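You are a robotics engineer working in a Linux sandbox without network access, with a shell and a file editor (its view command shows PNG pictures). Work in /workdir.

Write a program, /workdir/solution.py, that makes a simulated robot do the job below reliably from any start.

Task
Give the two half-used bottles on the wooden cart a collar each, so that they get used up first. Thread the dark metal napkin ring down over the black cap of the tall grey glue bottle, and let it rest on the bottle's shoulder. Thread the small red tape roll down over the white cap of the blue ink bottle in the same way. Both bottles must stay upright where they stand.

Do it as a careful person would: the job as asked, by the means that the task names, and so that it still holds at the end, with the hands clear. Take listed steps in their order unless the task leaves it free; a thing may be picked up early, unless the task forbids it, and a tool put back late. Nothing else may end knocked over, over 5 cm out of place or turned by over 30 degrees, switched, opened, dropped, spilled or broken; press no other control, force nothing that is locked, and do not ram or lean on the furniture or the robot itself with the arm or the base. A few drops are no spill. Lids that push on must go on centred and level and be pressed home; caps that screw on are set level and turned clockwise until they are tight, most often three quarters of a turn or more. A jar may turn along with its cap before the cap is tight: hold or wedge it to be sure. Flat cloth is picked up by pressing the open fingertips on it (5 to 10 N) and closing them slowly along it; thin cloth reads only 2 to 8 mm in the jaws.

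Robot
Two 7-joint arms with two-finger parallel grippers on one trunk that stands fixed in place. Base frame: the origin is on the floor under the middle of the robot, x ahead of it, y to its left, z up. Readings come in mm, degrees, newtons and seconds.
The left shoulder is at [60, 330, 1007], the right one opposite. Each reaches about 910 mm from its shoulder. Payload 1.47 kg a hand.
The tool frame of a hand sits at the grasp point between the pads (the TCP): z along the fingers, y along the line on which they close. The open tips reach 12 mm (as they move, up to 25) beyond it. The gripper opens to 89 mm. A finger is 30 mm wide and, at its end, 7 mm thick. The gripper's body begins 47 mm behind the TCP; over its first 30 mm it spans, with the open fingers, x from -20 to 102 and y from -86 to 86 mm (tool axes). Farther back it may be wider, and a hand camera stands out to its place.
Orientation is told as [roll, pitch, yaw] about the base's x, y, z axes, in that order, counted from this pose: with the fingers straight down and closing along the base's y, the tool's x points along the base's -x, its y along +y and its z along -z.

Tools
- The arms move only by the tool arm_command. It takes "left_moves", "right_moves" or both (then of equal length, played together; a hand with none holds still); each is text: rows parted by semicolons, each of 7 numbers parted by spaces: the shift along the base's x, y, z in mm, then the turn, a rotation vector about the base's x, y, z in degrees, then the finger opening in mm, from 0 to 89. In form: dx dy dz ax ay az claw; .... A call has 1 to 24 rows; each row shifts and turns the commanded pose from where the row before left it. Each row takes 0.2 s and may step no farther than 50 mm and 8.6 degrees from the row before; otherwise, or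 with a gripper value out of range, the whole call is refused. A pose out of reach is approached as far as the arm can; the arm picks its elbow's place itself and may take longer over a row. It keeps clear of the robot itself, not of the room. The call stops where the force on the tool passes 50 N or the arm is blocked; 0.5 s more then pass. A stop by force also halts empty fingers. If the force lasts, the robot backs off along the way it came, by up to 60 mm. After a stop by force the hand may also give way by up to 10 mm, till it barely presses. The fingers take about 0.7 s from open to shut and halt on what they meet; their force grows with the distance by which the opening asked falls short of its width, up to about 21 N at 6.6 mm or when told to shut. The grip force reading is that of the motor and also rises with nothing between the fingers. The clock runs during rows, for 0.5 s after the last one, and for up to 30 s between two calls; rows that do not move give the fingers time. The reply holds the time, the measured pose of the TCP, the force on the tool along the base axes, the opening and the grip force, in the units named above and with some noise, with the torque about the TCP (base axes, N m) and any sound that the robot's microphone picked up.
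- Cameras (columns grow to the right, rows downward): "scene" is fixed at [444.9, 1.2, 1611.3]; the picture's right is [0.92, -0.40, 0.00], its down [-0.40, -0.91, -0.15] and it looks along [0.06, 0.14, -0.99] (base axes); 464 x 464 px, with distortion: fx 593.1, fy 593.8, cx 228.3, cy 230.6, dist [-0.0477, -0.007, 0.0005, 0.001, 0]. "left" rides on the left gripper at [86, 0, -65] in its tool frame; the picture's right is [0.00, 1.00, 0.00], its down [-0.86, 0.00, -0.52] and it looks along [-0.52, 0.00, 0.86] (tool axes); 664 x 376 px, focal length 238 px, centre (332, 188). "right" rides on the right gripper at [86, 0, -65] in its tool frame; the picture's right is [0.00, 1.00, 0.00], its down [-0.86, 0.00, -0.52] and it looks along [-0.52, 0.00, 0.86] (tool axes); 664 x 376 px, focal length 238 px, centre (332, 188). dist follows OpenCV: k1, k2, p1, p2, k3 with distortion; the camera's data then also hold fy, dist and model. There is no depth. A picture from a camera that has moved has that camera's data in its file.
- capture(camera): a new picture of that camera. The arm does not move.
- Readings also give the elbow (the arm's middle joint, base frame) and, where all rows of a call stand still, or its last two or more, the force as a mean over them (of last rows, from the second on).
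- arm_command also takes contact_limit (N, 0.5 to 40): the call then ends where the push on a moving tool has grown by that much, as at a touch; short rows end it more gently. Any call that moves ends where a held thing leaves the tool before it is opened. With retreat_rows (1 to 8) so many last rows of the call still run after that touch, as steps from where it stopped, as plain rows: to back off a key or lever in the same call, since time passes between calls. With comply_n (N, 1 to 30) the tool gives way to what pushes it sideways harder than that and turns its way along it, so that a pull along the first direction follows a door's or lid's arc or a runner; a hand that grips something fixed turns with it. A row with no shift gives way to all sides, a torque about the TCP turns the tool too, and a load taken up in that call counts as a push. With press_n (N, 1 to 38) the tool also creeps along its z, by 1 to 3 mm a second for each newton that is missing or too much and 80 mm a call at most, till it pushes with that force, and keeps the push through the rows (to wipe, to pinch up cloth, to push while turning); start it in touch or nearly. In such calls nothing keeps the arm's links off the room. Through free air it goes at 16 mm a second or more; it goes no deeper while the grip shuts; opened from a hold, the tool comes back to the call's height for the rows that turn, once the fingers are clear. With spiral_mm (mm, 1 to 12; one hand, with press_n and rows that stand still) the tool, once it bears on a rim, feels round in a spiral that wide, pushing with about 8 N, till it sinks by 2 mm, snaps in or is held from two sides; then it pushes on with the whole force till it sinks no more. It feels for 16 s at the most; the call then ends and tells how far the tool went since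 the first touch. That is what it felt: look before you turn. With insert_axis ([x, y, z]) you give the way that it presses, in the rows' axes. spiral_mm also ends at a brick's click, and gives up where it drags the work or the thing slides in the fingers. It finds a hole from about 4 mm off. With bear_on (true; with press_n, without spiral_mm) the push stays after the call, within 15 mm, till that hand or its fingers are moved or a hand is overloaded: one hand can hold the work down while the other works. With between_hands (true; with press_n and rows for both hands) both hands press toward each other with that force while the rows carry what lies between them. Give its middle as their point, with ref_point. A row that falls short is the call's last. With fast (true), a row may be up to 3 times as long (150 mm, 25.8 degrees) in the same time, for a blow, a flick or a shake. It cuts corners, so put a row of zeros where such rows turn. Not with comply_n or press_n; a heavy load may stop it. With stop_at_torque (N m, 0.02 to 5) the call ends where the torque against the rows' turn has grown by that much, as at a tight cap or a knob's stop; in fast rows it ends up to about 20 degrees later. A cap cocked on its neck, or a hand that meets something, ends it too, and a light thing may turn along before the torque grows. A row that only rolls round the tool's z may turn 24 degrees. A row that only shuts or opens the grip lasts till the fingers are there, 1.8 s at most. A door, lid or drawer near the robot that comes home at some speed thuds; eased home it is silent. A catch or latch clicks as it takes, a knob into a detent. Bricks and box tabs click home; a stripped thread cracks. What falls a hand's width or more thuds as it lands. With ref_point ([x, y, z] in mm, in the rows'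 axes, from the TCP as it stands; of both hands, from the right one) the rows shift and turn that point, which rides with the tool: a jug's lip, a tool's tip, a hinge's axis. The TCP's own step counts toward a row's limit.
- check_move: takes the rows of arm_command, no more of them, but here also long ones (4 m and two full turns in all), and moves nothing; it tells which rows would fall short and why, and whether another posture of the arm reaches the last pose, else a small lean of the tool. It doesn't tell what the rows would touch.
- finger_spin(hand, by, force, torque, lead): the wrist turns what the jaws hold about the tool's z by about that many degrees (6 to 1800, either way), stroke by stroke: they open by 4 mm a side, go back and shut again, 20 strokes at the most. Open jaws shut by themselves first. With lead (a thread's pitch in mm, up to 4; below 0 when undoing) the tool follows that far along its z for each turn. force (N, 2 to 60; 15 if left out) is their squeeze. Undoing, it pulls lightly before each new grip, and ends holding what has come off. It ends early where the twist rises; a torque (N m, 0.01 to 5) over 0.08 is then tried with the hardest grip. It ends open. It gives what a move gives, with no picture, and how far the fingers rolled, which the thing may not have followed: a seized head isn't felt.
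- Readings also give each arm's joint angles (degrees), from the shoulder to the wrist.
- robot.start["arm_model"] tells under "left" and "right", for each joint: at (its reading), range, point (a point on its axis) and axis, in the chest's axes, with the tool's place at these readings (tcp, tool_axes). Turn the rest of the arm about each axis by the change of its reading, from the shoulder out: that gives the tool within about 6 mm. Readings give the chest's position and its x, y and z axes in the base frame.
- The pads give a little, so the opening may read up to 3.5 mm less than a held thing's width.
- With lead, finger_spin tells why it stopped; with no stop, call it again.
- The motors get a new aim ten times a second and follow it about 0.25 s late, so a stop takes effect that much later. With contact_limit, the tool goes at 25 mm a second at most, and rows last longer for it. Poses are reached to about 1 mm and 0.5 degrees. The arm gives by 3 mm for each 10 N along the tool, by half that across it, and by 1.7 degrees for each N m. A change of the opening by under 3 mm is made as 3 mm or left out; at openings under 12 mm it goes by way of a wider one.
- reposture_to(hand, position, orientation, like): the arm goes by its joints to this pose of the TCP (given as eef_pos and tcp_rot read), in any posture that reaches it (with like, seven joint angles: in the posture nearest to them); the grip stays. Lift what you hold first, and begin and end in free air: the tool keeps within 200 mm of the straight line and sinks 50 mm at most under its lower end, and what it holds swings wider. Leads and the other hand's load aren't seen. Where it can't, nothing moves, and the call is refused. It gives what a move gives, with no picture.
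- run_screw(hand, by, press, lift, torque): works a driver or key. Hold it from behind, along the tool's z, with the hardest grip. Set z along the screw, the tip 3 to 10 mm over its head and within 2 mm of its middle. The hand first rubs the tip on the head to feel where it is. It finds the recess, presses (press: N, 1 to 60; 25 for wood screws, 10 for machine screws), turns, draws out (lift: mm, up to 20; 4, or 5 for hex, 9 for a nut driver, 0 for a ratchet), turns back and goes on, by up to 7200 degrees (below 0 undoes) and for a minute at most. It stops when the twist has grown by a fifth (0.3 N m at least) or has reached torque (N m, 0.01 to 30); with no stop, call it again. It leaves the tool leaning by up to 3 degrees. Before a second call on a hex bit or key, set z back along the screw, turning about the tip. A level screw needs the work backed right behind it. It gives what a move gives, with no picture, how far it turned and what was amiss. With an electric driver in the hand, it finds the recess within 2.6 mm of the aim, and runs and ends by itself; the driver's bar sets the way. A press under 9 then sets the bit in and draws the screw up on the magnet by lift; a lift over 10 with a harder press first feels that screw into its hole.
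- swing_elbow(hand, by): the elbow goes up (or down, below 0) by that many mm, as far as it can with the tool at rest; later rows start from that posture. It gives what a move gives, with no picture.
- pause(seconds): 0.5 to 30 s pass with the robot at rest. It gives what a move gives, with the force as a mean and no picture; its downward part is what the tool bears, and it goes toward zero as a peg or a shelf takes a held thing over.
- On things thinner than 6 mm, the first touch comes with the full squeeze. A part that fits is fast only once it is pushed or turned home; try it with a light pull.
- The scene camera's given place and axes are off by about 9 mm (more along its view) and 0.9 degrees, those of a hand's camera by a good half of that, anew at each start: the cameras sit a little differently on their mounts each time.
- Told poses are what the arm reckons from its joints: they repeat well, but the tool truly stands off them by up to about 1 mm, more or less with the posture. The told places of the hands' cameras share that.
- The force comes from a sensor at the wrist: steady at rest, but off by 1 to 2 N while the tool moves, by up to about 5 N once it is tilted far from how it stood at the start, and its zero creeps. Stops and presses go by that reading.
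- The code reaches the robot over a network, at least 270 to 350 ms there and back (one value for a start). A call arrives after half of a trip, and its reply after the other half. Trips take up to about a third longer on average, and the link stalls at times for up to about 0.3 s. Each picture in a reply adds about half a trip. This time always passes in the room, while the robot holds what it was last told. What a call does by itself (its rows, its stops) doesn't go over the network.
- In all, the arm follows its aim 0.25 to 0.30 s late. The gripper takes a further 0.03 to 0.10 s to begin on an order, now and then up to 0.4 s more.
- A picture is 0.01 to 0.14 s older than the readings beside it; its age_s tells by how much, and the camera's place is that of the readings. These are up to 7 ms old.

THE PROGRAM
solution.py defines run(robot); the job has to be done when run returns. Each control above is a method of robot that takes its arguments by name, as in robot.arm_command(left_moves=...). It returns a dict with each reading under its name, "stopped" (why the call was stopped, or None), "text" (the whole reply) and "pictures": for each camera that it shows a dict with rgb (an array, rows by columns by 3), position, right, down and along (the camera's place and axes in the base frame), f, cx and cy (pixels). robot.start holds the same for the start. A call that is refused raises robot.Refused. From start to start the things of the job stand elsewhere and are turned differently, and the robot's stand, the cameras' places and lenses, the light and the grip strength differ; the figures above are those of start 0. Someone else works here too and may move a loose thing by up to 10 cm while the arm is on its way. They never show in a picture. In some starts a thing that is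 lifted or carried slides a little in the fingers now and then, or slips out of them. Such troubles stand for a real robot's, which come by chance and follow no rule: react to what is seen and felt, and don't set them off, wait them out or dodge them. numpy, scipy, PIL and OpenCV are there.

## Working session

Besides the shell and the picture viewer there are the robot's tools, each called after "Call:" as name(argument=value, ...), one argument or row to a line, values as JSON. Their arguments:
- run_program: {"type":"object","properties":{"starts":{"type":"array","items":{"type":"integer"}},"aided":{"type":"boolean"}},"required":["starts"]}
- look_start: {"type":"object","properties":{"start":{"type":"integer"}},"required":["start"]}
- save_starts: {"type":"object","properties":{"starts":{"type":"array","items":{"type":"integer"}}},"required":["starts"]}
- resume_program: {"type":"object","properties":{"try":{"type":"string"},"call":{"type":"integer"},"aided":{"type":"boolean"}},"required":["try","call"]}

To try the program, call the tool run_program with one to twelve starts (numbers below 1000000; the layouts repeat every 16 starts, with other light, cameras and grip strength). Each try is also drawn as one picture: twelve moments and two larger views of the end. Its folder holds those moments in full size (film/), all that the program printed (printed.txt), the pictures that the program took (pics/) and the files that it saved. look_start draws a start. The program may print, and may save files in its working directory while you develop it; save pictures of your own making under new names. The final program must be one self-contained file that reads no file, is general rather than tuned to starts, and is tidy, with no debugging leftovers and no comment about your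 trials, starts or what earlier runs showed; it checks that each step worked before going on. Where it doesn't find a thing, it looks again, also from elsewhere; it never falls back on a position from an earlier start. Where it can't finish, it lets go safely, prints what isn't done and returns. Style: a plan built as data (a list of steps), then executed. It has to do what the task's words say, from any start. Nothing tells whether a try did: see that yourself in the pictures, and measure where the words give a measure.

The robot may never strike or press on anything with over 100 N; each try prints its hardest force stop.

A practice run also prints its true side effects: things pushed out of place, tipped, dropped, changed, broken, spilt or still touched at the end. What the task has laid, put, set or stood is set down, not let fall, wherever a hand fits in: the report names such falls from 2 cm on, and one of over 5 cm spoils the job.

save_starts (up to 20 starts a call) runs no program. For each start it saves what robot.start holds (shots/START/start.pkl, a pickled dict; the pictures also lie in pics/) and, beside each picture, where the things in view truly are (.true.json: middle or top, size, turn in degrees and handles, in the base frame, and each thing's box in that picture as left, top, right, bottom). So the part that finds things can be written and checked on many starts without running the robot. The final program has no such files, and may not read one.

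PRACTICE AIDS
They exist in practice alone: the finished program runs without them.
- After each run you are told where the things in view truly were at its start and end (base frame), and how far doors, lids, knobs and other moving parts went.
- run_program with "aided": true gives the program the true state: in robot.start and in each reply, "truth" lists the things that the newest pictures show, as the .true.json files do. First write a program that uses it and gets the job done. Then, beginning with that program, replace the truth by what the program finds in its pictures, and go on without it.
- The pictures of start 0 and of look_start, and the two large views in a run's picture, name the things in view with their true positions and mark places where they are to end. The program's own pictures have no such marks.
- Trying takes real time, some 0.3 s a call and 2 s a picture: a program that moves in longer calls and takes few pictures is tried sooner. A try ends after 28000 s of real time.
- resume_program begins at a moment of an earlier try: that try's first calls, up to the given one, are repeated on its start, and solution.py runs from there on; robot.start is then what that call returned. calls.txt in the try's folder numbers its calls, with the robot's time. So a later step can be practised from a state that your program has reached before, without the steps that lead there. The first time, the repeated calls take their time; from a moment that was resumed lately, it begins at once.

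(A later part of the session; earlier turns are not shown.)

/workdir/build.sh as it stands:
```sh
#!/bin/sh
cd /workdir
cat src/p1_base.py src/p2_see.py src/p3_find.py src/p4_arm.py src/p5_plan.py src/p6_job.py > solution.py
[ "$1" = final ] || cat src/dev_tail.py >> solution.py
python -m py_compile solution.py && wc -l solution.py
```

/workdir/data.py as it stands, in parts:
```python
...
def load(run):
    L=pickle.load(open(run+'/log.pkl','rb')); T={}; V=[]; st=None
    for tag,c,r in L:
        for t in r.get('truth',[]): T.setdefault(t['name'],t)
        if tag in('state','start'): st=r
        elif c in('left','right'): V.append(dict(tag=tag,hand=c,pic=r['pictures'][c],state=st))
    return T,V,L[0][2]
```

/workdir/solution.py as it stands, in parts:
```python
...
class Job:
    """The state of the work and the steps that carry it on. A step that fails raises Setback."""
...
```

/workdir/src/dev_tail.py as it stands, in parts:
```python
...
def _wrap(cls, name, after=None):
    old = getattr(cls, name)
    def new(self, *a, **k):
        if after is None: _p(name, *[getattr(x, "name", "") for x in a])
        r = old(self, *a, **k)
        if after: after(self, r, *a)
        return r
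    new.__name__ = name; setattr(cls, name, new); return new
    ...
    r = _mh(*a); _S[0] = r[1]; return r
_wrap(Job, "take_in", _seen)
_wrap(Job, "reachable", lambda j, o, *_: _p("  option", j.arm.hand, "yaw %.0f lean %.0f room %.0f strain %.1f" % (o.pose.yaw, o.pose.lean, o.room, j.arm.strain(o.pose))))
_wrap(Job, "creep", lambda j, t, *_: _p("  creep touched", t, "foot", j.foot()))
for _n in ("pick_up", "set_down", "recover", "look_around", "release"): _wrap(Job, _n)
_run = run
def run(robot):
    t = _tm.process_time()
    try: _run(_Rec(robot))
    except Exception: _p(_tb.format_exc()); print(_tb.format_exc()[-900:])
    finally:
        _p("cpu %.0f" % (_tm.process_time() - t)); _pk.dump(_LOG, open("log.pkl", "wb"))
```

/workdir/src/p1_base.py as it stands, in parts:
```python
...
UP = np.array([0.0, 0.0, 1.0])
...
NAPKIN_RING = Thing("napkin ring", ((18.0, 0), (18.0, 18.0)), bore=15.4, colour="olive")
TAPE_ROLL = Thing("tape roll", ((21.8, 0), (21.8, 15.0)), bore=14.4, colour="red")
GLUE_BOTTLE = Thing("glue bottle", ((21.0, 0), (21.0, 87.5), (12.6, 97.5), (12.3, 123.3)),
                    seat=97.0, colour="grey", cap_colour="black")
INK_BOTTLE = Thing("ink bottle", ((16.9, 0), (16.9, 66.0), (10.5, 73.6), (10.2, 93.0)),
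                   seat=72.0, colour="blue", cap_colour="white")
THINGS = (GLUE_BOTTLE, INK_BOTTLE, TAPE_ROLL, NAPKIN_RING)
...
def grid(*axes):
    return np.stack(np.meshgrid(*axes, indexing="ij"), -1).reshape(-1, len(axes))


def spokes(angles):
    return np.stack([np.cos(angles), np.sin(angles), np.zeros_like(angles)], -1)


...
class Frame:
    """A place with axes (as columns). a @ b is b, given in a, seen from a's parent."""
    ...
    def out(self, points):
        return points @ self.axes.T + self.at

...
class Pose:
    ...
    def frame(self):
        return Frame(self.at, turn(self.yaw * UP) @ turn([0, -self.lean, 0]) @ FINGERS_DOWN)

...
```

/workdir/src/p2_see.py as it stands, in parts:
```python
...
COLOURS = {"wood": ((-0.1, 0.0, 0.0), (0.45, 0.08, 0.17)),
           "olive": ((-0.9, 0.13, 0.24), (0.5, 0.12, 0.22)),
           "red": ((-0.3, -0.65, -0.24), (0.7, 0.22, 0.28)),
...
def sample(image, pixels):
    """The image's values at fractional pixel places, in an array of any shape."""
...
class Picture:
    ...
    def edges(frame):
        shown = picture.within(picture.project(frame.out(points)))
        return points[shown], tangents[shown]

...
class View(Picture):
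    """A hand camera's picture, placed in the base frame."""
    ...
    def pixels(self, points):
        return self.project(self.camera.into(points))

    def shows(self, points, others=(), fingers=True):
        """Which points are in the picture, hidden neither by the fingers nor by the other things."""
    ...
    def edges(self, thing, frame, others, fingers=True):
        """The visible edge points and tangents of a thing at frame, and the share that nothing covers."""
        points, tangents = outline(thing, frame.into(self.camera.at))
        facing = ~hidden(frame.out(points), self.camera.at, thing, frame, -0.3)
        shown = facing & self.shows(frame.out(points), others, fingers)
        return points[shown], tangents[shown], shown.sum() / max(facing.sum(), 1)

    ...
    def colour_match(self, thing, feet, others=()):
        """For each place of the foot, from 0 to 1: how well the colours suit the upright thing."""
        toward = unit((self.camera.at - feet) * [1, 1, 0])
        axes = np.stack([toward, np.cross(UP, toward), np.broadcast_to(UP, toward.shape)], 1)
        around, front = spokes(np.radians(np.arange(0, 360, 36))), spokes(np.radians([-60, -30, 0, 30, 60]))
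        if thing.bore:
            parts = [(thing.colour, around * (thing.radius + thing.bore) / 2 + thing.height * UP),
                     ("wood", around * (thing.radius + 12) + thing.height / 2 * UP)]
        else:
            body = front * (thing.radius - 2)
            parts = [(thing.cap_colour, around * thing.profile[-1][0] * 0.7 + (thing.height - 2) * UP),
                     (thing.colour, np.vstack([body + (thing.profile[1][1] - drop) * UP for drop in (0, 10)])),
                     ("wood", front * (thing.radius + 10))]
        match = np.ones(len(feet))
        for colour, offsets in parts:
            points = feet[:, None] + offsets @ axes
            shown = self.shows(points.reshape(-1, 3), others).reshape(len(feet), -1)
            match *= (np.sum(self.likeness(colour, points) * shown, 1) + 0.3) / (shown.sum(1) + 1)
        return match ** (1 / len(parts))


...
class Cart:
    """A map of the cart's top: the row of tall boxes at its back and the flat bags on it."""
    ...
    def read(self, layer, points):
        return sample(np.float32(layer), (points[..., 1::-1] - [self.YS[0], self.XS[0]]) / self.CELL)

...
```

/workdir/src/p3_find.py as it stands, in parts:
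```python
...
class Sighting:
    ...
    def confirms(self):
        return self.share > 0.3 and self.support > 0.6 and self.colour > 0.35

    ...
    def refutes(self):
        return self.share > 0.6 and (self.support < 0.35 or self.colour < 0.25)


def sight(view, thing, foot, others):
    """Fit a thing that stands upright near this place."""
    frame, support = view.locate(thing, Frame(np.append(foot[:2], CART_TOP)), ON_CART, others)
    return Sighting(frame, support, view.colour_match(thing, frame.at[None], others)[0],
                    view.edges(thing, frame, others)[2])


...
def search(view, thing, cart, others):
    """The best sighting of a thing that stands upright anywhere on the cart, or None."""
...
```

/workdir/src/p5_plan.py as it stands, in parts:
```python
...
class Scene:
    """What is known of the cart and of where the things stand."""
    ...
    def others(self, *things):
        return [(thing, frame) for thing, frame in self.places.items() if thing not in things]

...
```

View /workdir/runs/007_start1010/film.png

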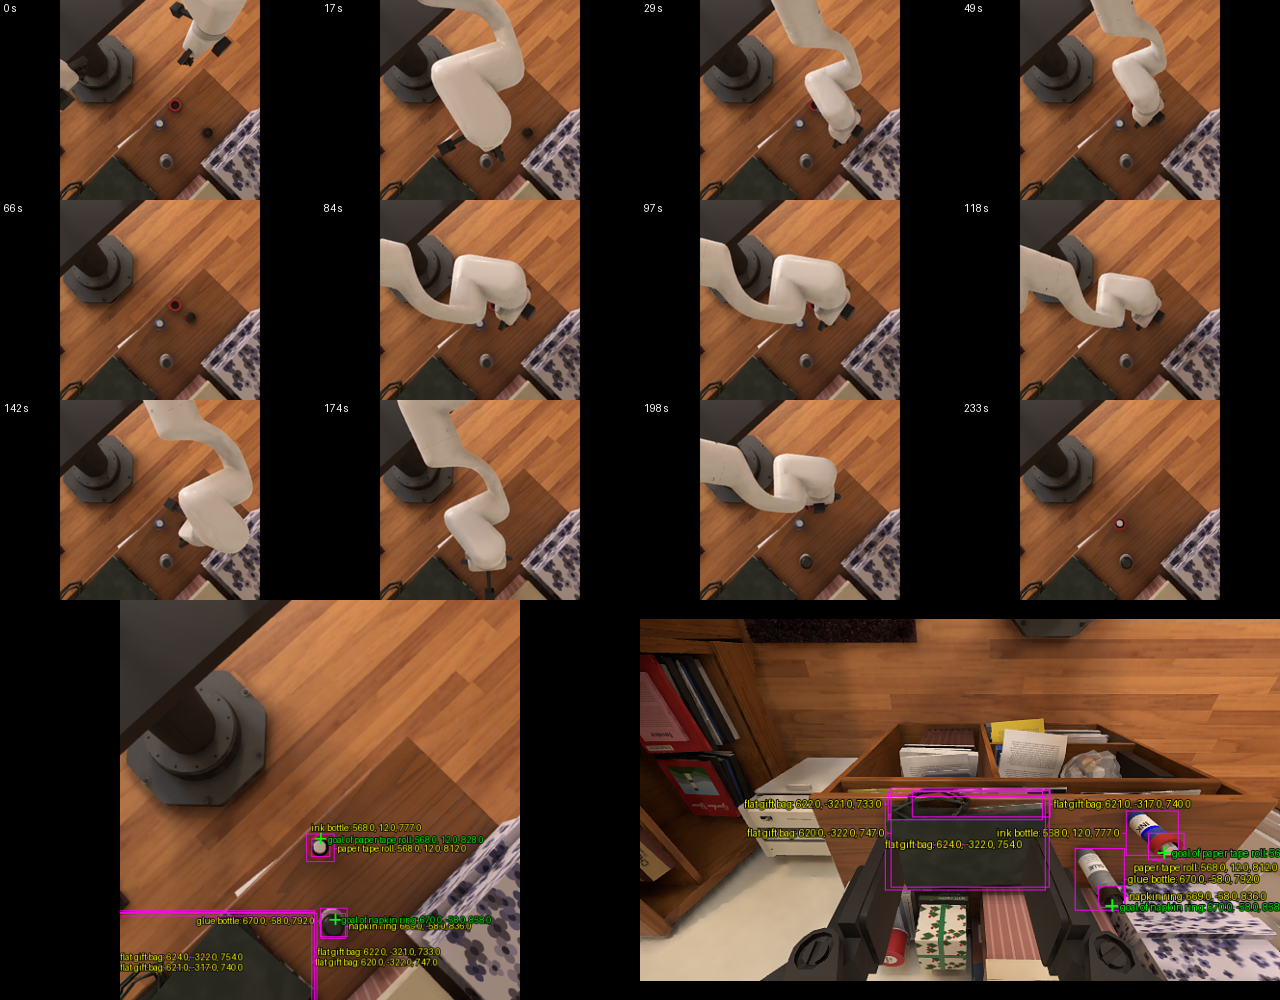

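```bash
cd /workdir && python - <<'EOF'
s=open('src/dev_tail.py').read()
s=s.replace('''_wrap(Job, "take_in", _seen)''','''_wrap(Job, "take_in", _seen)
_VIEWS = []; _ti = Job.take_in
def _take_in(j, v):
    fr = lambda f: (f.at, f.axes)
    d = dict(rgb=v.image.astype(np.uint8), f=v.focal, c=v.centre + .5, tool=fr(v.tool), mount=fr(j.arm.mount), wood=v.wood, gap=j.arm.gap, hand=j.arm.hand,
             before={t.name: fr(f) for t, f in j.scene.places.items()}, ring=j.ring and j.ring.name, hold=j.ring and fr(j.hold), n=sum(l[0] == "capture" for l in _LOG), cart={k: getattr(j.scene.cart, k) for k in ("back", "to_boxes", "to_bags")})
    _VIEWS.append(d); r = _ti(j, v)
    d.update(after={t.name: fr(f) for t, f in j.scene.places.items()}, seen=[t.name for t in r], hold2=j.ring and fr(j.hold)); return r
Job.take_in = _take_in''')
s=s.replace('''_pk.dump(_LOG, open("log.pkl", "wb"))''','''_pk.dump(_VIEWS, open("views.pkl", "wb"))''')
open('src/dev_tail.py','w').write(s)
EOF
./build.sh
cat > replay.py <<'EOF'
import sys,os,pickle
run=os.path.abspath(sys.argv[1]); L=pickle.load(open(run+'/log.pkl','rb')); src=open('/workdir/solution.py').read()
os.makedirs('/tmp/rp',exist_ok=True); os.chdir('/tmp/rp')
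class R:
    class Refused(Exception): pass
    start=L[0][2]; i=0
    def __getattr__(s,n):
        def f(**k):
            R.i+=1; assert L[R.i][0]==n; return L[R.i][2]
        return f
exec(src); globals()['run'](R())
EOF
python replay.py runs/007_start1010 && cp /tmp/rp/views.pkl runs/007_start1010/
cat > lib.py <<'EOF'
import sys,pickle,glob,time,os
exec(''.join(open('/workdir/src/'+f).read() for f in('p1_base.py','p2_see.py','p3_find.py','p4_arm.py','p5_plan.py')))
np.set_printoptions(suppress=True,linewidth=200,precision=2)
BY={t.name:t for t in THINGS}
def views(run): return pickle.load(open(run+'/views.pkl','rb'))
def mkview(d): return View(dict(rgb=d['rgb'],f=d['f'],cx=d['c'][0],cy=d['c'][1]),Frame(*d['tool']),d['gap'],Frame(*d['mount']),d['wood'])
def mkcart(d):
    c=Cart.__new__(Cart); c.cells=grid(c.XS,c.YS,[730.]); c.__dict__.update(d['cart']); return c
def mkscene(d,key='before'):
    s=Scene(mkcart(d)); s.places={BY[k]:Frame(*f) for k,f in d[key].items()}; return s
def inhand(d,v): return [(BY[d['ring']],v.tool@Frame(*d['hold2']))] if d['ring'] else []
def draw(v,items,centre,half=70,sc=3,gamma=.6):
    u=v.pixels(centre); u=np.round(u)
    im=cv2.getRectSubPix(v.image,(2*half+1,2*half+1),tuple(map(float,u))); im=(255*(im/255)**gamma).astype(np.uint8)
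    im=cv2.resize(im,None,fx=sc,fy=sc,interpolation=cv2.INTER_CUBIC)
    for t,f,oth,fing in items:
        p=v.edges(t,f,oth,fing)[0]
        for q in (v.pixels(f.out(p))-u+half+.5)*sc-.5: cv2.circle(im,tuple(np.round(q*16).astype(int)),10,(0,255,0),-1,cv2.LINE_AA,4)
    return im
def sheet(ims,cols,out='m.png'):
    ims=list(ims)
    while len(ims)%cols: ims.append(ims[0]*0)
    cv2.imwrite(out,np.vstack([np.hstack(ims[i:i+cols]) for i in range(0,len(ims),cols)])[...,::-1])
EOF
cat > t1.py <<'EOF'
from lib import *
ims=[]
for d in views('runs/007_start1010'):
    if d['n'] in(8,16,20,26,34):
        v=mkview(d); s=mkscene(d); t=NAPKIN_RING if d['n']<30 else TAPE_ROLL
        g=sight(v,t,s.places[t].at,s.others(t)); print(d['n'],g.support,g.colour,g.share)
        a=spokes(np.radians(np.arange(0,360,36)))
        for off in (a*(t.radius+t.bore)/2+t.height*UP,a*(t.radius+12)+t.height/2*UP):
            p=g.frame.at+off; print((sample(v.tint,v.pixels(p))-v.wood)[v.shows(p)].T)
        ims.append(draw(v,[(t,g.frame,s.others(t),True)],g.frame.at+9*UP))
    if d['n'] in(30,38,22):
        v=mkview(d); s=mkscene(d,'after'); b=GLUE_BOTTLE if d['n']<31 else INK_BOTTLE; h=inhand(d,v)
        ims.append(draw(v,[(*h[0],[],False),(b,s.places[b],h,True)],h[0][1].at-10*UP,105,2)[:423,:423] if 0 else cv2.resize(draw(v,[(*h[0],[],False),(b,s.places[b],h,True)],h[0][1].at-15*UP,105,2),(423,423)))
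sheet(ims,4)
EOF
python t1.py
```

```text
1159 solution.py
thread the napkin ring onto the glue bottle: things no longer stand as they did
thread the napkin ring onto the glue bottle: the left hand was stopped on its way
thread the napkin ring onto the glue bottle: the napkin ring is not in sight
thread the napkin ring onto the glue bottle: the right hand was stopped on its way
8 0.9455770254135132 0.398188335403462 1.0
[[-0.22 -0.34 -0.34 -0.32 -0.42 -0.27 -0.41 -0.46 -0.41 -0.29]
 [ 0.19  0.16  0.21  0.25  0.24  0.23  0.22  0.24  0.2   0.18]
 [ 0.41  0.38  0.47  0.51  0.46  0.45  0.47  0.46  0.42  0.4 ]]
[[-0.51 -0.34 -0.29 -0.78 -0.44 -0.55]
 [ 0.25  0.23  0.02 -0.06 -0.02  0.22]
 [ 0.36  0.51  0.1  -0.24  0.03  0.46]]
16 0.9660643935203552 0.23222727170580584 1.0
[[-0.07 -0.04 -0.14 -0.34 -0.22 -0.24 -0.25 -0.25 -0.22 -0.  ]
 [ 0.16  0.17  0.2   0.23  0.24  0.24  0.26  0.26  0.26  0.21]
 [ 0.42  0.41  0.48  0.54  0.47  0.48  0.48  0.5   0.56  0.5 ]]
[[-0.51 -1.19 -0.65 -0.5  -0.04]
 [ 0.24  0.1  -0.05 -0.03  0.12]
 [ 0.34  0.1  -0.28 -0.02  0.36]]
20 0.9295312166213989 0.27833092804399134 1.0
[[-0.25 -0.17 -0.29 -0.53 -0.38 -0.3  -0.33 -0.37 -0.36 -0.21]
 [ 0.15  0.15  0.2   0.21  0.26  0.24  0.24  0.27  0.25  0.21]
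 [ 0.43  0.39  0.47  0.5   0.52  0.45  0.46  0.5   0.55  0.5 ]]
[[-0.6  -1.29 -0.52 -0.73 -0.66 -0.11]
 [ 0.24  0.12  0.07 -0.09 -0.06  0.1 ]
 [ 0.37  0.15  0.19 -0.34 -0.11  0.35]]
26 0.888344407081604 0.6229439236511842 1.0
[[-0.46 -0.5  -0.52 -0.66 -0.53 -0.52 -0.49 -0.52 -0.57 -0.43]
 [ 0.2   0.19  0.2   0.19  0.19  0.19  0.22  0.22  0.2   0.21]
 [ 0.38  0.37  0.38  0.31  0.3   0.31  0.35  0.33  0.35  0.4 ]]
[[-0.23 -0.19 -0.39 -0.19 -0.15 -0.24]
 [ 0.07  0.06 -0.07 -0.03 -0.03  0.08]
 [ 0.28  0.3  -0.23 -0.1  -0.15  0.28]]
34 0.9447525143623352 0.6189411189970321 1.0
[[-0.28 -0.22 -0.2  -0.22 -0.22 -0.27 -0.36 -0.45 -0.25 -0.22]
 [-0.54 -0.48 -0.57 -0.65 -0.63 -0.61 -0.48 -0.48 -0.49 -0.51]
 [-0.15 -0.09 -0.15 -0.26 -0.26 -0.25 -0.14 -0.12 -0.14 -0.14]]
[[-0.17 -0.26 -0.19  0.46 -0.16 -0.19]
 [ 0.   -0.08 -0.18  0.05 -0.13 -0.5 ]
 [ 0.11 -0.25 -0.49  0.07  0.1  -0.11]]
```

View /workdir/m.png

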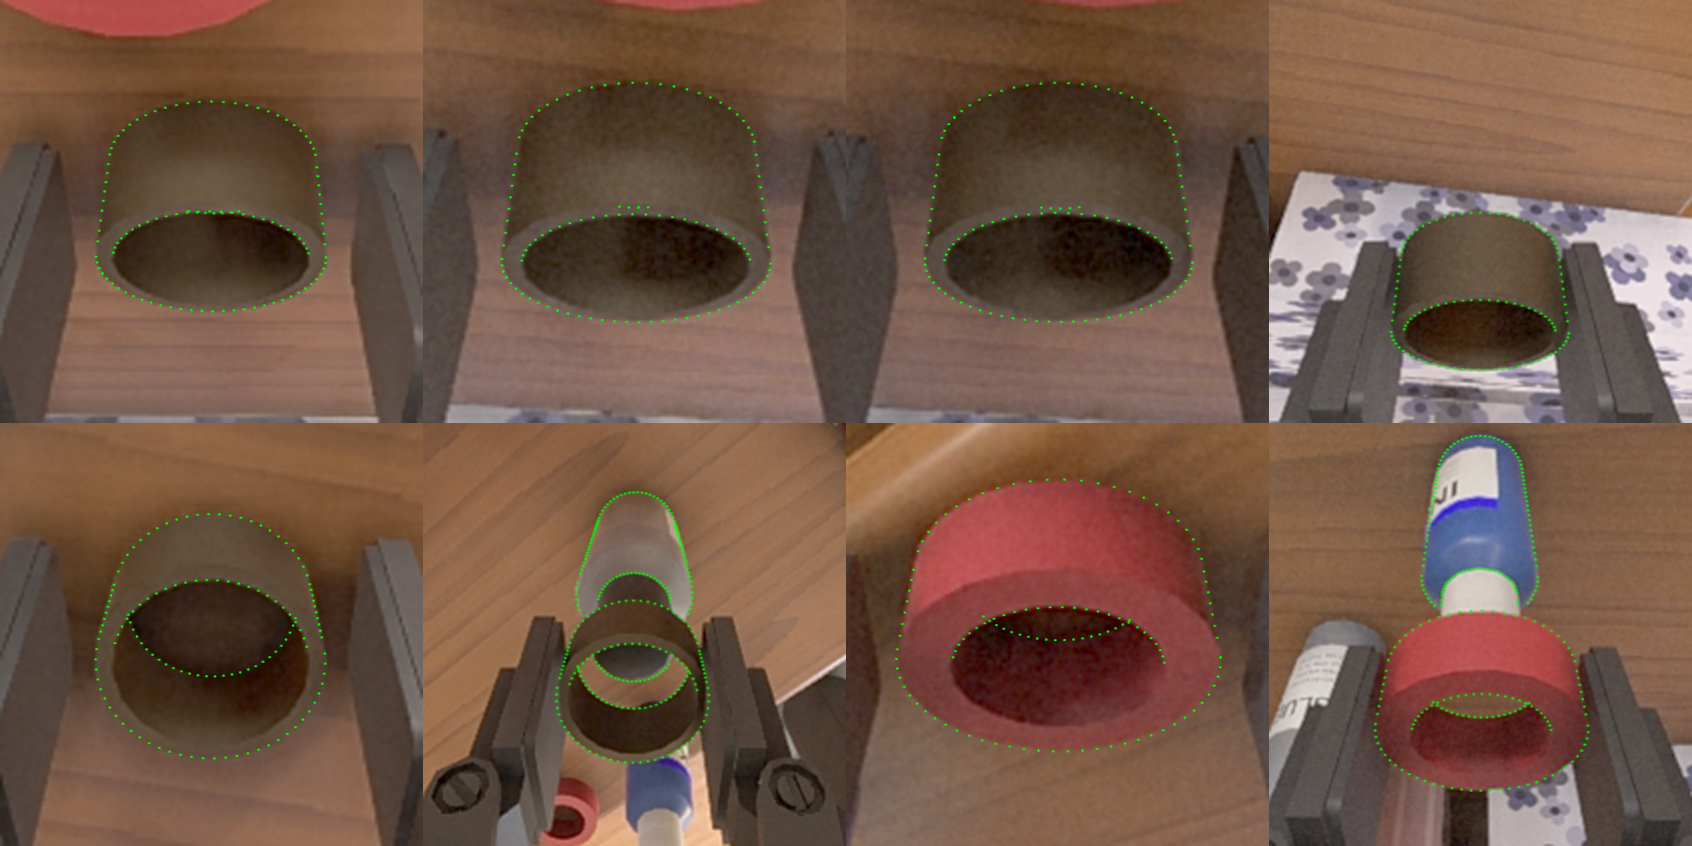

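```bash
cd /workdir && python - <<'EOF'
s=open('src/p3_find.py').read()
s=s.replace("return self.share > 0.3 and self.support > 0.6 and self.colour > 0.35","return self.share > 0.3 and self.support > 0.6 and self.colour > (0.15 if self.support > 0.8 else 0.35)")
s=s.replace("return self.share > 0.6 and (self.support < 0.35 or self.colour < 0.25)","return self.share > 0.6 and (self.support < 0.35 or self.support < 0.7 and self.colour < 0.25)")
open('src/p3_find.py','w').write(s)
s=open('src/p2_see.py').read()
s=s.replace('"olive": ((-0.9, 0.13, 0.24), (0.5, 0.12, 0.22))','"olive": ((-0.8, 0.15, 0.28), (0.52, 0.12, 0.23))')
s=s.replace('''            parts = [(thing.colour, around * (thing.radius + thing.bore) / 2 + thing.height * UP),''','''            top = around * (thing.radius + thing.bore) / 2 + thing.height * UP
            parts = [(thing.colour, np.vstack([top, front * (thing.radius - 1) + thing.height / 2 * UP])),''')
open('src/p2_see.py','w').write(s)
s=open('src/p1_base.py').read()
s=s.replace("seat=72.0","seat=74.0")
open('src/p1_base.py','w').write(s)
EOF
./build.sh; python -c "print([(n,n%16) for n in (1008,1009,1011,1013,1014,1016)])"
```

```text
1160 solution.py
[(1008, 0), (1009, 1), (1011, 3), (1013, 5), (1014, 6), (1016, 8)]
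```

Call:
run_program(
  starts=[1008,1009,1011,1013,1014,1016],
)

```text
start 1008: the program ran to its end; ended at 101 s after 53 calls; force stops 0; side effects: none; picture: runs/008_start1008/film.png
truly, at the start (base frame, mm): napkin ring middle [533.0, 117.0, 739.0], turned -58.0 degrees; glue bottle middle [611.0, 37.0, 792.0], turned -18.0 degrees; paper tape roll middle [598.0, 129.0, 737.0], turned -105.0 degrees; ink bottle middle [674.0, 132.0, 777.0], turned -91.0 degrees; card box lid middle [785.0, -145.0, 911.0], turned -90.0 degrees; gift card middle [785.0, -190.0, 930.0], turned -100.0 degrees; flat gift bag middle [574.0, -322.0, 754.0], turned -84.0 degrees; flat gift bag middle [570.0, -322.0, 747.0], turned -95.0 degrees; flat gift bag middle [571.0, -317.0, 740.0], turned -92.0 degrees; flat gift bag middle [572.0, -321.0, 733.0], turned -84.0 degrees; card box middle [785.0, -145.0, 828.0], turned -90.0 degrees; envelope middle [602.0, -233.0, 661.0], turned -178.0 degrees; magazine middle [601.0, -227.0, 653.0], turned -177.0 degrees; booklet middle [607.0, -232.0, 647.0], turned -178.0 degrees; small keepsake box lid middle [820.0, 150.0, 945.0], turned -90.0 degrees
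truly, at the end (base frame, mm): napkin ring middle [611.0, 36.0, 836.0], turned -58.0 degrees; glue bottle middle [611.0, 37.0, 792.0], turned -18.0 degrees; paper tape roll middle [673.0, 132.0, 812.0], turned -95.0 degrees; ink bottle middle [674.0, 132.0, 777.0], turned -91.0 degrees; flat gift bag middle [574.0, -322.0, 754.0], turned -84.0 degrees; flat gift bag middle [570.0, -322.0, 747.0], turned -95.0 degrees; flat gift bag middle [571.0, -317.0, 740.0], turned -92.0 degrees; flat gift bag middle [572.0, -321.0, 733.0], turned -84.0 degrees; gift card middle [785.0, -190.0, 930.0], turned -100.0 degrees
truly, parts that move: cart pull out tray slides from 0 (shut) to 260 (open) mm: 0 at the start, 0 to 0 on the way, 0 at the end

start 1009: the program ran to its end; ended at 137 s after 68 calls; force stops 0; side effects: none; picture: runs/008_start1009/film.png
truly, at the start (base frame, mm): napkin ring middle [734.0, -104.0, 739.0], turned 120.0 degrees; glue bottle middle [669.0, 71.0, 792.0], turned -85.0 degrees; paper tape roll middle [703.0, 147.0, 737.0], turned -160.0 degrees; ink bottle middle [651.0, -88.0, 777.0], turned -175.0 degrees; flat gift bag middle [674.0, -372.0, 754.0], turned -84.0 degrees; flat gift bag middle [670.0, -372.0, 747.0], turned -95.0 degrees; flat gift bag middle [671.0, -367.0, 740.0], turned -92.0 degrees; flat gift bag middle [672.0, -371.0, 733.0], turned -84.0 degrees; envelope middle [702.0, -283.0, 661.0], turned -178.0 degrees
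truly, at the end (base frame, mm): napkin ring middle [669.0, 71.0, 836.0], turned 170.0 degrees; glue bottle middle [669.0, 71.0, 792.0], turned -85.0 degrees; paper tape roll middle [651.0, -90.0, 812.0], turned -140.0 degrees; ink bottle middle [651.0, -88.0, 777.0], turned -175.0 degrees; flat gift bag middle [674.0, -372.0, 754.0], turned -84.0 degrees; flat gift bag middle [670.0, -372.0, 747.0], turned -95.0 degrees; flat gift bag middle [671.0, -367.0, 740.0], turned -92.0 degrees; flat gift bag middle [672.0, -371.0, 733.0], turned -84.0 degrees

start 1011: the program ran to its end; ended at 184 s after 88 calls; force stops 0; side effects: none; picture: runs/008_start1011/film.png
truly, at the start (base frame, mm): napkin ring middle [664.0, -109.0, 739.0], turned 9.0 degrees; glue bottle middle [723.0, 48.0, 792.0], turned -49.0 degrees; paper tape roll middle [717.0, 186.0, 737.0], turned -168.0 degrees; ink bottle middle [723.0, -163.0, 777.0], turned -98.0 degrees
truly, at the end (base frame, mm): napkin ring middle [723.0, 48.0, 836.0], turned 19.0 degrees; glue bottle middle [723.0, 48.0, 792.0], turned -49.0 degrees; paper tape roll middle [723.0, -164.0, 812.0], turned 172.0 degrees; ink bottle middle [723.0, -163.0, 777.0], turned -98.0 degrees; flat gift bag middle [674.0, -372.0, 754.0], turned -84.0 degrees; flat gift bag middle [670.0, -372.0, 747.0], turned -95.0 degrees; flat gift bag middle [671.0, -367.0, 740.0], turned -92.0 degrees; flat gift bag middle [672.0, -371.0, 733.0], turned -84.0 degrees
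truly, parts that move: cart pull out tray slides from 0 (shut) to 260 (open) mm: 0 at the start, 0 to 0 on the way, 0 at the end

start 1013: the program ran to its end; ended at 138 s after 64 calls; force stops 0; side effects: none; picture: runs/008_start1013/film.png
truly, at the start (base frame, mm): napkin ring middle [746.0, -139.0, 739.0], turned -118.0 degrees; glue bottle middle [701.0, 70.0, 792.0], turned 75.0 degrees; paper tape roll middle [708.0, -38.0, 737.0], turned -3.0 degrees; ink bottle middle [561.0, 124.0, 777.0], turned 54.0 degrees; flat gift bag middle [624.0, -422.0, 754.0], turned -84.0 degrees; card box lid middle [835.0, -245.0, 911.0], turned -90.0 degrees; flat gift bag middle [620.0, -422.0, 747.0], turned -95.0 degrees; flat gift bag middle [621.0, -417.0, 740.0], turned -92.0 degrees; gift card middle [835.0, -290.0, 930.0], turned -100.0 degrees; flat gift bag middle [622.0, -421.0, 733.0], turned -84.0 degrees
truly, at the end (base frame, mm): napkin ring middle [702.0, 69.0, 836.0], turned -117.0 degrees; glue bottle middle [701.0, 70.0, 792.0], turned 75.0 degrees; paper tape roll middle [562.0, 124.0, 812.0], turned -15.0 degrees; ink bottle middle [561.0, 124.0, 777.0], turned 54.0 degrees; flat gift bag middle [624.0, -422.0, 754.0], turned -84.0 degrees; flat gift bag middle [620.0, -422.0, 747.0], turned -95.0 degrees; flat gift bag middle [621.0, -417.0, 740.0], turned -92.0 degrees; flat gift bag middle [622.0, -421.0, 733.0], turned -84.0 degrees

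start 1014: the program ran to its end; ended at 129 s after 60 calls; force stops 0; side effects: none; picture: runs/008_start1014/film.png
truly, at the start (base frame, mm): napkin ring middle [680.0, 42.0, 739.0], turned -146.0 degrees; glue bottle middle [607.0, -4.0, 792.0], turned 103.0 degrees; paper tape roll middle [621.0, 234.0, 737.0], turned -59.0 degrees; ink bottle middle [743.0, -35.0, 777.0], turned 29.0 degrees; flat gift bag middle [624.0, -322.0, 754.0], turned -84.0 degrees; flat gift bag middle [620.0, -322.0, 747.0], turned -95.0 degrees; flat gift bag middle [621.0, -317.0, 740.0], turned -92.0 degrees; flat gift bag middle [622.0, -321.0, 733.0], turned -84.0 degrees; gift card middle [835.0, -190.0, 930.0], turned -100.0 degrees; card box lid middle [835.0, -145.0, 911.0], turned -90.0 degrees; envelope middle [652.0, -233.0, 661.0], turned -178.0 degrees; small keepsake box lid middle [870.0, 150.0, 945.0], turned -90.0 degrees; magazine middle [651.0, -227.0, 653.0], turned -177.0 degrees
truly, at the end (base frame, mm): napkin ring middle [608.0, -4.0, 836.0], turned -135.0 degrees; glue bottle middle [607.0, -4.0, 792.0], turned 103.0 degrees; paper tape roll middle [742.0, -36.0, 812.0], turned -49.0 degrees; ink bottle middle [743.0, -35.0, 777.0], turned 29.0 degrees; flat gift bag middle [624.0, -322.0, 754.0], turned -84.0 degrees; flat gift bag middle [620.0, -322.0, 747.0], turned -95.0 degrees; flat gift bag middle [621.0, -317.0, 740.0], turned -92.0 degrees; flat gift bag middle [622.0, -321.0, 733.0], turned -84.0 degrees
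truly, parts that move: cart pull out tray slides from 0 (shut) to 260 (open) mm: 0 at the start, 0 to 0 on the way, 0 at the end
thread the napkin ring onto the glue bottle: things no longer stand as they did

start 1016: the program ran to its end; ended at 150 s after 71 calls; force stops 0; side effects: none; picture: runs/008_start1016/film.png
truly, at the start (base frame, mm): napkin ring middle [654.0, -142.0, 739.0], turned -21.0 degrees; glue bottle middle [547.0, 41.0, 792.0], turned -178.0 degrees; paper tape roll middle [612.0, 42.0, 737.0], turned 143.0 degrees; ink bottle middle [694.0, 189.0, 777.0], turned 21.0 degrees
truly, at the end (base frame, mm): napkin ring middle [548.0, 41.0, 836.0], turned 19.0 degrees; glue bottle middle [547.0, 41.0, 792.0], turned -178.0 degrees; paper tape roll middle [694.0, 190.0, 812.0], turned -117.0 degrees; ink bottle middle [694.0, 189.0, 777.0], turned 21.0 degrees; flat gift bag middle [624.0, -372.0, 754.0], turned -84.0 degrees; flat gift bag middle [620.0, -371.0, 747.0], turned -95.0 degrees; flat gift bag middle [622.0, -367.0, 740.0], turned -92.0 degrees; flat gift bag middle [622.0, -371.0, 733.0], turned -84.0 degrees
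truly, parts that move: cart pull out tray slides from 0 (shut) to 260 (open) mm: 0 at the start, 0 to 0 on the way, 0 at the end
```

```bash
cd /workdir && cat > brief.py <<'EOF'
import sys,re,glob
for run in sorted(sum([glob.glob('runs/'+p) for p in sys.argv[1:]],[])):
    out=[]
    L=open(run+'/trace.txt').read().split('\n')
    for i,l in enumerate(L):
        if l.startswith(' #'):
            m=re.search(r'F \[(.*?)\]',l)
            if not m: out.append(l[:200]); continue
            F=[float(x) for x in m.group(1).split(',')]
            if 'left the tool' in l: out.append('SLIP'+l.split()[0]+l[l.index('['):l.index(']')+1])
            elif 'stopped' in l and not L[i+1].startswith('  creep'): out.append('STOP'+l[:190])
            elif max(map(abs,F))>3.5: out.append('F%s%s'%(l.split()[0],F))
        elif l.startswith('  option'): out.append('['+l[9:].replace('yaw ','y').replace('lean ','l').replace('room ','r').replace('strain ','s')+']')
        elif l.startswith('  creep'): out.append('creep%s z%.1f'%('' if 'True' in l else ' NOTOUCH',float(l.strip('] ').split()[-1])))
        elif l.startswith('  look'):
            m=re.search(r'sup (\S+)',l)
            if m and float(m.group(1))<.7: out.append('sup%s@%s'%(m.group(1),l.split()[1]))
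            for t in re.findall(r'(\w+) ?\?-',l): out.append('no-%s@%s'%(t,l.split()[1]))
        elif l.strip() and not l.startswith(('pick_up','release')): out.append(l.strip())
    print(run[5:],' '.join(out))
EOF
python brief.py '008*'; grep -n -B1 -A12 "option" runs/008_start1016/trace.txt | sed -n 1,18p | cut -c1-180
```

```text
008_start1008 [left y0 l-0 r27 s0.0] [left y0 l-0 r35 s0.0] creep z825.5 [left y-10 l30 r24 s0.6] [left y0 l30 r13 s0.0] creep z802.0 cpu 6
008_start1009 [right y-40 l15 r7 s0.4] [right y10 l16 r74 s0.3] creep z853.7 creep z826.6 [left y110 l-12 r21 s0.0] [left y130 l-14 r65 s0.3] creep z801.4 cpu 9
008_start1011 [left y-10 l22 r33 s0.3] [left y0 l22 r61 s0.0] creep z855.4 creep z827.9 [left y10 l8 r39 s0.0] set_down [left y0 l7 r29 s0.0] creep z729.0 [right y0 l8 r30 s0.0] [right y-10 l6 r51 s0.2] creep z803.3 cpu 13
008_start1013 [right y0 l30 r7 s0.1] [right y0 l32 r31 s0.0] creep z827.3 [left y10 l30 r21 s0.1] [left y0 l30 r103 s0.0] creep z803.4 cpu 8
008_start1014 [left y-10 l-0 r13 s0.6] recover [left y0 l22 r11 s0.2] [left y0 l24 r100 s0.0] creep z826.4 [left y10 l30 r106 s0.0] [left y20 l30 r8 s0.7] creep z802.3 cpu 10
008_start1016 [right y-40 l-0 r24 s0.0] [right y0 l-0 r87 s0.0] creep z827.0 [left y220 l22 r10 s0.2]  #55 left hand would fall short: row 1, 2 (row 1: the arm is stretched; short by 29.0 mm and 36.0 degrees; another posture of the arm reaches the last pose)  #56 left hand would fall short: row 1, 2, 3 (row 1: the arm is stretched; short by 29.0 mm and 33.0 degrees; another posture of the arm reaches the last pose)  #57 left hand would fall short: row 1, 2, 3 (row 1: the arm is stretched; short by 27.0 mm and 31.0 degrees; another posture of the arm reaches the last pose)  #58 left hand would fall short: row 1, 2 (row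 1: the arm is stretched; short by 30.0 mm and 40.0 degrees; another posture of the arm reaches the last pose)  #59 left hand would fall short: row 1, 2, 3 (row 1: the arm is stretched; short by 25.0 mm and 27.0 degrees; another posture of the arm reaches the last pose) [left y320 l22 r16 s0.9] creep z802.6 cpu 10
19-  look 6 glue[547.03  41.51 729.91] ink [693.96 189.22 730.  ] tape[611.85  42.46 729.96] napk[ 653.46 -140.65  729.97]
20:  option right yaw -40 lean -0 room 24 strain 0.0
21- #20 r 37.9 [590.7, 55.4, 1004.5] [-0.3, 0.0, -75.0] gap 50.1 F [0.1, 0.4, 0.0] M [-0.05, -0.01, 0.01]  
22- #21 r 41.0 [653.5, -140.4, 900.3] [-0.2, 0.1, -40.0] gap 50.1 F [0.1, 0.5, 0.0] M [-0.07, 0.0, -0.01]  
23-  look 7 glue?[547.03  41.51 729.91] ink ?[693.96 189.22 730.  ] tape?[611.85  42.46 729.96] napk[ 654.37 -141.18  730.02]
24- #23 r 47.6 [654.8, -141.3, 790.1] [-0.2, 0.1, -40.0] gap 50.1 F [0.0, 0.5, 0.2] M [-0.08, -0.01, -0.01]  
25-  look 8 glue?[547.03  41.51 729.91] ink ?[693.96 189.22 730.  ] tape?[611.85  42.46 729.96] napk[ 654.21 -141.24  729.86]
26- #25 r 51.5 [654.5, -141.1, 754.8] [-0.2, 0.1, -40.0] gap 50.1 F [-0.3, 0.6, 0.1] M [-0.1, -0.05, 0.0]  
27-  look 9 glue?[547.03  41.51 729.91] ink ?[693.96 189.22 730.  ] tape?[611.85  42.46 729.96] napk[ 654.13 -141.17  729.84]
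28- #27 r 54.3 [654.5, -141.1, 754.9] [-0.1, 0.1, -40.0] gap 36.1 F [-0.4, 0.6, 0.2] M [-0.09, -0.08, 0.0]  
29-  look 10 glue?[547.03  41.51 729.91] ink ?[693.96 189.22 730.  ] tape?[611.85  42.46 729.96] hold [ 0.07 -0.02 25.11] lean 0.4 sup 0.89 foot [ 654.37 -141.07  729.79]
30- #29 r 58.6 [654.6, -141.4, 900.7] [0.1, -0.1, -39.9] gap 36.1 F [-0.1, 0.5, -0.3] M [-0.07, -0.02, 0.0]  
31-  look 11 glue?[547.03  41.51 729.91] ink ?[693.96 189.22 730.  ] tape?[611.85  42.46 729.96] hold [-0.26 -0.   25.44] lean -0.0 sup 0.90 foot [ 654.86 -141.56  875.26]
32:  option right yaw 0 lean -0 room 87 strain 0.0
33- #32 r 63.9 [547.4, 41.7, 921.9] [0.0, -0.1, -0.2] gap 36.1 F [0.0, 0.4, -0.3] M [-0.05, -0.02, 0.0]  
34-  look 12 glue[547.82  41.84 729.76] ink [695.03 190.   729.97] tape?[611.85  42.46 729.96] hold [-0.34 -0.   25.52] lean -0.3 sup 0.92 foot [547.79  41.69 896.38]
35- #34 r 67.2 [548.0, 42.1, 887.5] [0.1, 0.6, -0.2] gap 36.1 F [-0.4, 0.4, -0.3] M [-0.08, -0.07, -0.02]  
36-  look 13 glue[547.95  41.77 729.93] ink [694.44 189.47 729.92] tape?[611.85  42.46 729.96] hold [-0.3   0.03 25.45] lean -0.2 sup 0.90 foot [548.03  42.17 862.05]
```

```bash
cd /workdir && grep -B7 -A8 "creep touched True foot.*85[35]\." runs/008_start1009/trace.txt runs/008_start1011/trace.txt -h | grep -v "^--" | sed 's/tape.*hold/hold/; s/stopped in row/STOP/' | cut -c1-170; echo; sed -n '/#4[0-9] /,$p' runs/008_start1016/trace.txt | grep -v short | sed 's/stopped in row/STOP/'| cut -c1-170 | tail -24
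```

```text
  look 11 glue?[668.76  69.25 729.9 ] ink [651.91 -88.61 729.83] hold [ 5.83 -0.16 28.33] lean 15.7 sup 0.91 foot [ 734.06 -104.14  870.93]
  option right yaw 10 lean 16 room 74 strain 0.3
 #32 r 61.3 [667.2, 69.2, 924.3] [-0.1, -15.8, 9.9] gap 35.8 F [-0.3, -0.4, 0.1] M [0.05, -0.02, 0.0]  
  look 12 glue[670.25  70.98 729.91] ink [651.4  -88.4  729.89] hold [ 5.31 -0.06 28.69] lean 15.4 sup 0.86 foot [669.88  69.55 895.25]
 #34 r 64.2 [668.5, 70.3, 891.4] [-0.1, -15.5, 10.1] gap 35.8 F [-0.1, -0.6, 0.2] M [0.08, 0.0, 0.04]  
  look 13 glue[670.63  70.69 730.04] ink [651.66 -89.02 730.1 ] hold [ 5.62 -0.01 28.51] lean 15.7 sup 0.81 foot [670.68  70.63 862.42]
 #36 r 66.6 [668.8, 70.3, 882.7] [-0.1, -15.5, 10.1] gap 35.8 F [-0.1, -0.4, 0.1] M [0.06, -0.01, 0.02] STOP 5 (right hand): the force on the tool changed by as much as w
  creep touched True foot [670.98  70.63 853.72]
 #37 r 68.0 [668.9, 70.3, 888.1] [-0.1, -15.5, 10.1] gap 35.8 F [-0.2, -0.4, 0.1] M [0.05, -0.02, 0.02]  
 #38 r 69.2 [666.8, 70.3, 891.7] [0.0, -15.7, 10.2] gap 35.8 F [0.0, -0.4, 0.0] M [0.05, 0.0, 0.02]  
  look 14 glue[670.59  71.19 730.05] ink [651.85 -88.48 730.12] hold [ 5.58 -0.01 28.55] lean 15.9 sup 0.80 foot [669.12  70.71 862.7 ]
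 #40 r 74.4 [666.9, 70.6, 855.6] [0.2, -16.2, 10.1] gap 35.8 F [-0.1, -0.2, 0.4] M [0.02, -0.02, 0.01] STOP 19 (right hand): the force on the tool changed by as much as w
  creep touched True foot [669.46  71.15 826.62]
release
 #41 r 76.4 [667.0, 70.6, 855.6] [0.2, -16.2, 10.1] gap 49.9 F [-0.2, -0.2, 0.2] M [0.02, -0.03, 0.01]  
 #42 r 79.2 [666.9, 70.7, 900.9] [-0.1, -15.5, 9.7] gap 49.9 F [-0.2, -0.5, 0.1] M [0.06, -0.02, 0.01]  
  look 8 glue[724.81  47.14 730.11] ink [ 725.22 -165.2   730.02] hold [ 8.93 -0.05 27.31] lean 22.3 sup 0.96 foot [ 663.63 -110.29  871.14]
  option left yaw 0 lean 22 room 61 strain 0.0
 #23 l 47.1 [722.5, 47.3, 924.2] [-0.1, -22.2, 0.0] gap 36.0 F [0.1, 0.0, -0.3] M [-0.01, 0.0, 0.0]  
  look 9 glue[725.24  46.41 729.78] ink [ 725.15 -166.51  730.13] hold [ 8.82 -0.   27.4 ] lean 22.3 sup 0.95 foot [724.68  47.25 895.5 ]
 #25 l 50.2 [723.5, 46.9, 891.2] [0.0, -22.1, 0.0] gap 36.0 F [0.4, 0.4, -0.2] M [-0.07, 0.06, -0.02]  
  look 10 glue[724.96  46.57 730.01] ink [ 724.75 -165.56  730.23] hold [ 8.98 -0.08 27.19] lean 22.2 sup 0.93 foot [725.41  46.82 862.63]
 #27 l 52.6 [723.9, 46.7, 884.0] [0.0, -22.1, 0.0] gap 36.0 F [0.2, -0.3, 0.4] M [0.03, 0.02, 0.01] STOP 5 (left hand): the force on the tool changed by as much as was as
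  creep touched True foot [725.81  46.62 855.43]
 #28 l 54.0 [723.8, 46.9, 887.0] [-0.1, -22.1, 0.0] gap 36.0 F [0.2, 0.0, -0.2] M [0.0, 0.02, 0.0]  
 #29 l 55.3 [720.7, 46.8, 890.7] [0.0, -22.1, 0.0] gap 36.0 F [0.6, 0.3, -0.1] M [-0.05, 0.08, -0.02]  
  look 11 glue[724.63  46.68 729.91] ink [ 724.44 -165.22  730.13] hold [ 8.95 -0.1  27.26] lean 22.4 sup 0.91 foot [722.67  46.7  862.08]
 #31 l 60.4 [720.9, 46.9, 856.5] [-0.2, -22.6, 0.0] gap 36.0 F [0.2, 0.3, 0.3] M [-0.05, 0.02, -0.02] STOP 17 (left hand): the force on the tool changed by as much as was
  creep touched True foot [723.12  46.71 827.9 ]
release
 #32 l 62.3 [720.9, 46.9, 856.5] [-0.2, -22.6, 0.1] gap 50.0 F [0.7, -0.1, 0.0] M [0.0, 0.09, 0.01]  
 #33 l 65.2 [720.7, 46.3, 901.9] [0.0, -22.1, 0.0] gap 50.0 F [-0.1, 0.3, 0.0] M [-0.04, -0.01, -0.01]  

  look 15 glue[545.82  40.17 729.94] ink ?[695.1  189.88 729.93] tape[611.68  41.91 729.9 ] napk[548.01  40.81 826.38]
 #47 l 102.2 [613.8, 44.4, 793.2] [0.0, -22.2, -139.8] gap 58.0 F [0.2, 0.6, -0.1] M [-0.12, 0.05, 0.02]  
  look 16 glue[545.82  40.76 729.92] ink ?[695.1  189.88 729.93] tape[611.68  42.33 729.38] napk?[548.01  40.81 826.38]
 #49 l 106.1 [613.6, 43.3, 757.8] [0.0, -22.2, -139.8] gap 58.0 F [0.5, -0.1, 0.2] M [-0.02, 0.07, -0.01]  
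  look 17 glue?[545.82  40.76 729.92] ink ?[695.1  189.88 729.93] tape[611.27  41.7  729.13] napk?[548.01  40.81 826.38]
 #51 l 109.0 [613.6, 43.4, 757.9] [0.0, -22.2, -139.8] gap 42.8 F [0.3, 0.0, 0.0] M [-0.04, 0.05, 0.0]  
  look 18 glue?[545.82  40.76 729.92] ink ?[695.1  189.88 729.93] napk?[548.01  40.81 826.38] hold [ 7.95  0.   27.9 ] lean 22.4 sup 0.84 foot [611.17  41.35 729.06]
 #53 l 113.2 [613.4, 43.9, 899.9] [0.1, -22.0, -140.0] gap 42.8 F [0.2, 0.6, -0.3] M [-0.12, 0.06, 0.01]  
  look 19 glue[545.66  40.16 729.89] ink ?[695.1  189.88 729.93] napk[548.61  41.05 826.99] hold [ 8.14  0.01 27.66] lean 22.1 sup 0.91 foot [611.28  42.04 871.2 ]
  option left yaw 320 lean 22 room 16 strain 0.9
 #61 l 121.1 [693.2, 190.8, 893.6] [0.3, -22.4, -40.2] gap 42.8 F [-0.3, 0.6, 0.1] M [-0.11, 0.0, 0.0]  
  look 20 glue[547.69  40.3  729.96] ink [694.38 188.45 729.85] napk?[548.61  41.05 826.99] hold [ 7.3   0.04 28.52] lean 22.1 sup 0.91 foot [696.47 188.29 864.45]
 #63 l 124.5 [690.9, 190.6, 861.3] [-0.2, -22.2, -40.0] gap 42.8 F [-0.1, 0.4, -0.2] M [-0.09, 0.01, 0.01]  
  look 21 glue?[547.69  40.3  729.96] ink [694.42 188.5  730.  ] napk?[548.61  41.05 826.99] hold [ 7.22  0.06 28.64] lean 22.2 sup 0.95 foot [694.04 187.91 832.06]
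 #65 l 130.0 [691.7, 191.4, 831.8] [-0.2, -22.2, -40.0] gap 42.8 F [-0.1, 0.3, 0.5] M [-0.07, 0.01, 0.0] STOP 17 (left hand): the force on the tool changed by as much as 
  creep touched True foot [694.84 188.71 802.56]
release
 #66 l 131.9 [691.7, 191.4, 831.8] [-0.2, -22.2, -40.0] gap 58.0 F [0.1, 0.3, 0.0] M [-0.08, 0.05, 0.0]  
 #67 l 134.8 [691.6, 191.0, 877.3] [0.3, -22.4, -40.2] gap 58.0 F [0.2, 0.3, 0.0] M [-0.07, 0.05, 0.0]  
  look 22 glue?[547.69  40.3  729.96] ink [694.43 188.56 729.89] tape[694.15 189.29 802.72] napk?[548.61  41.05 826.99]
 #69 l 138.3 [691.4, 191.3, 999.7] [0.1, -22.1, -40.0] gap 58.0 F [-0.3, 0.7, 0.1] M [-0.12, -0.01, -0.01]  
 #70 l 144.1 [528.3, 262.6, 1026.2] [0.3, -10.4, 152.9] gap 58.0 F [0.3, 0.3, -0.3] M [-0.03, 0.04, 0.0]  
 #71 l 149.6 [379.1, 329.5, 1050.0] [0.0, 0.1, -0.3] gap 58.0 F [0.0, 0.0, -0.4] M [-0.01, -0.01, -0.01]  
cpu 10
```

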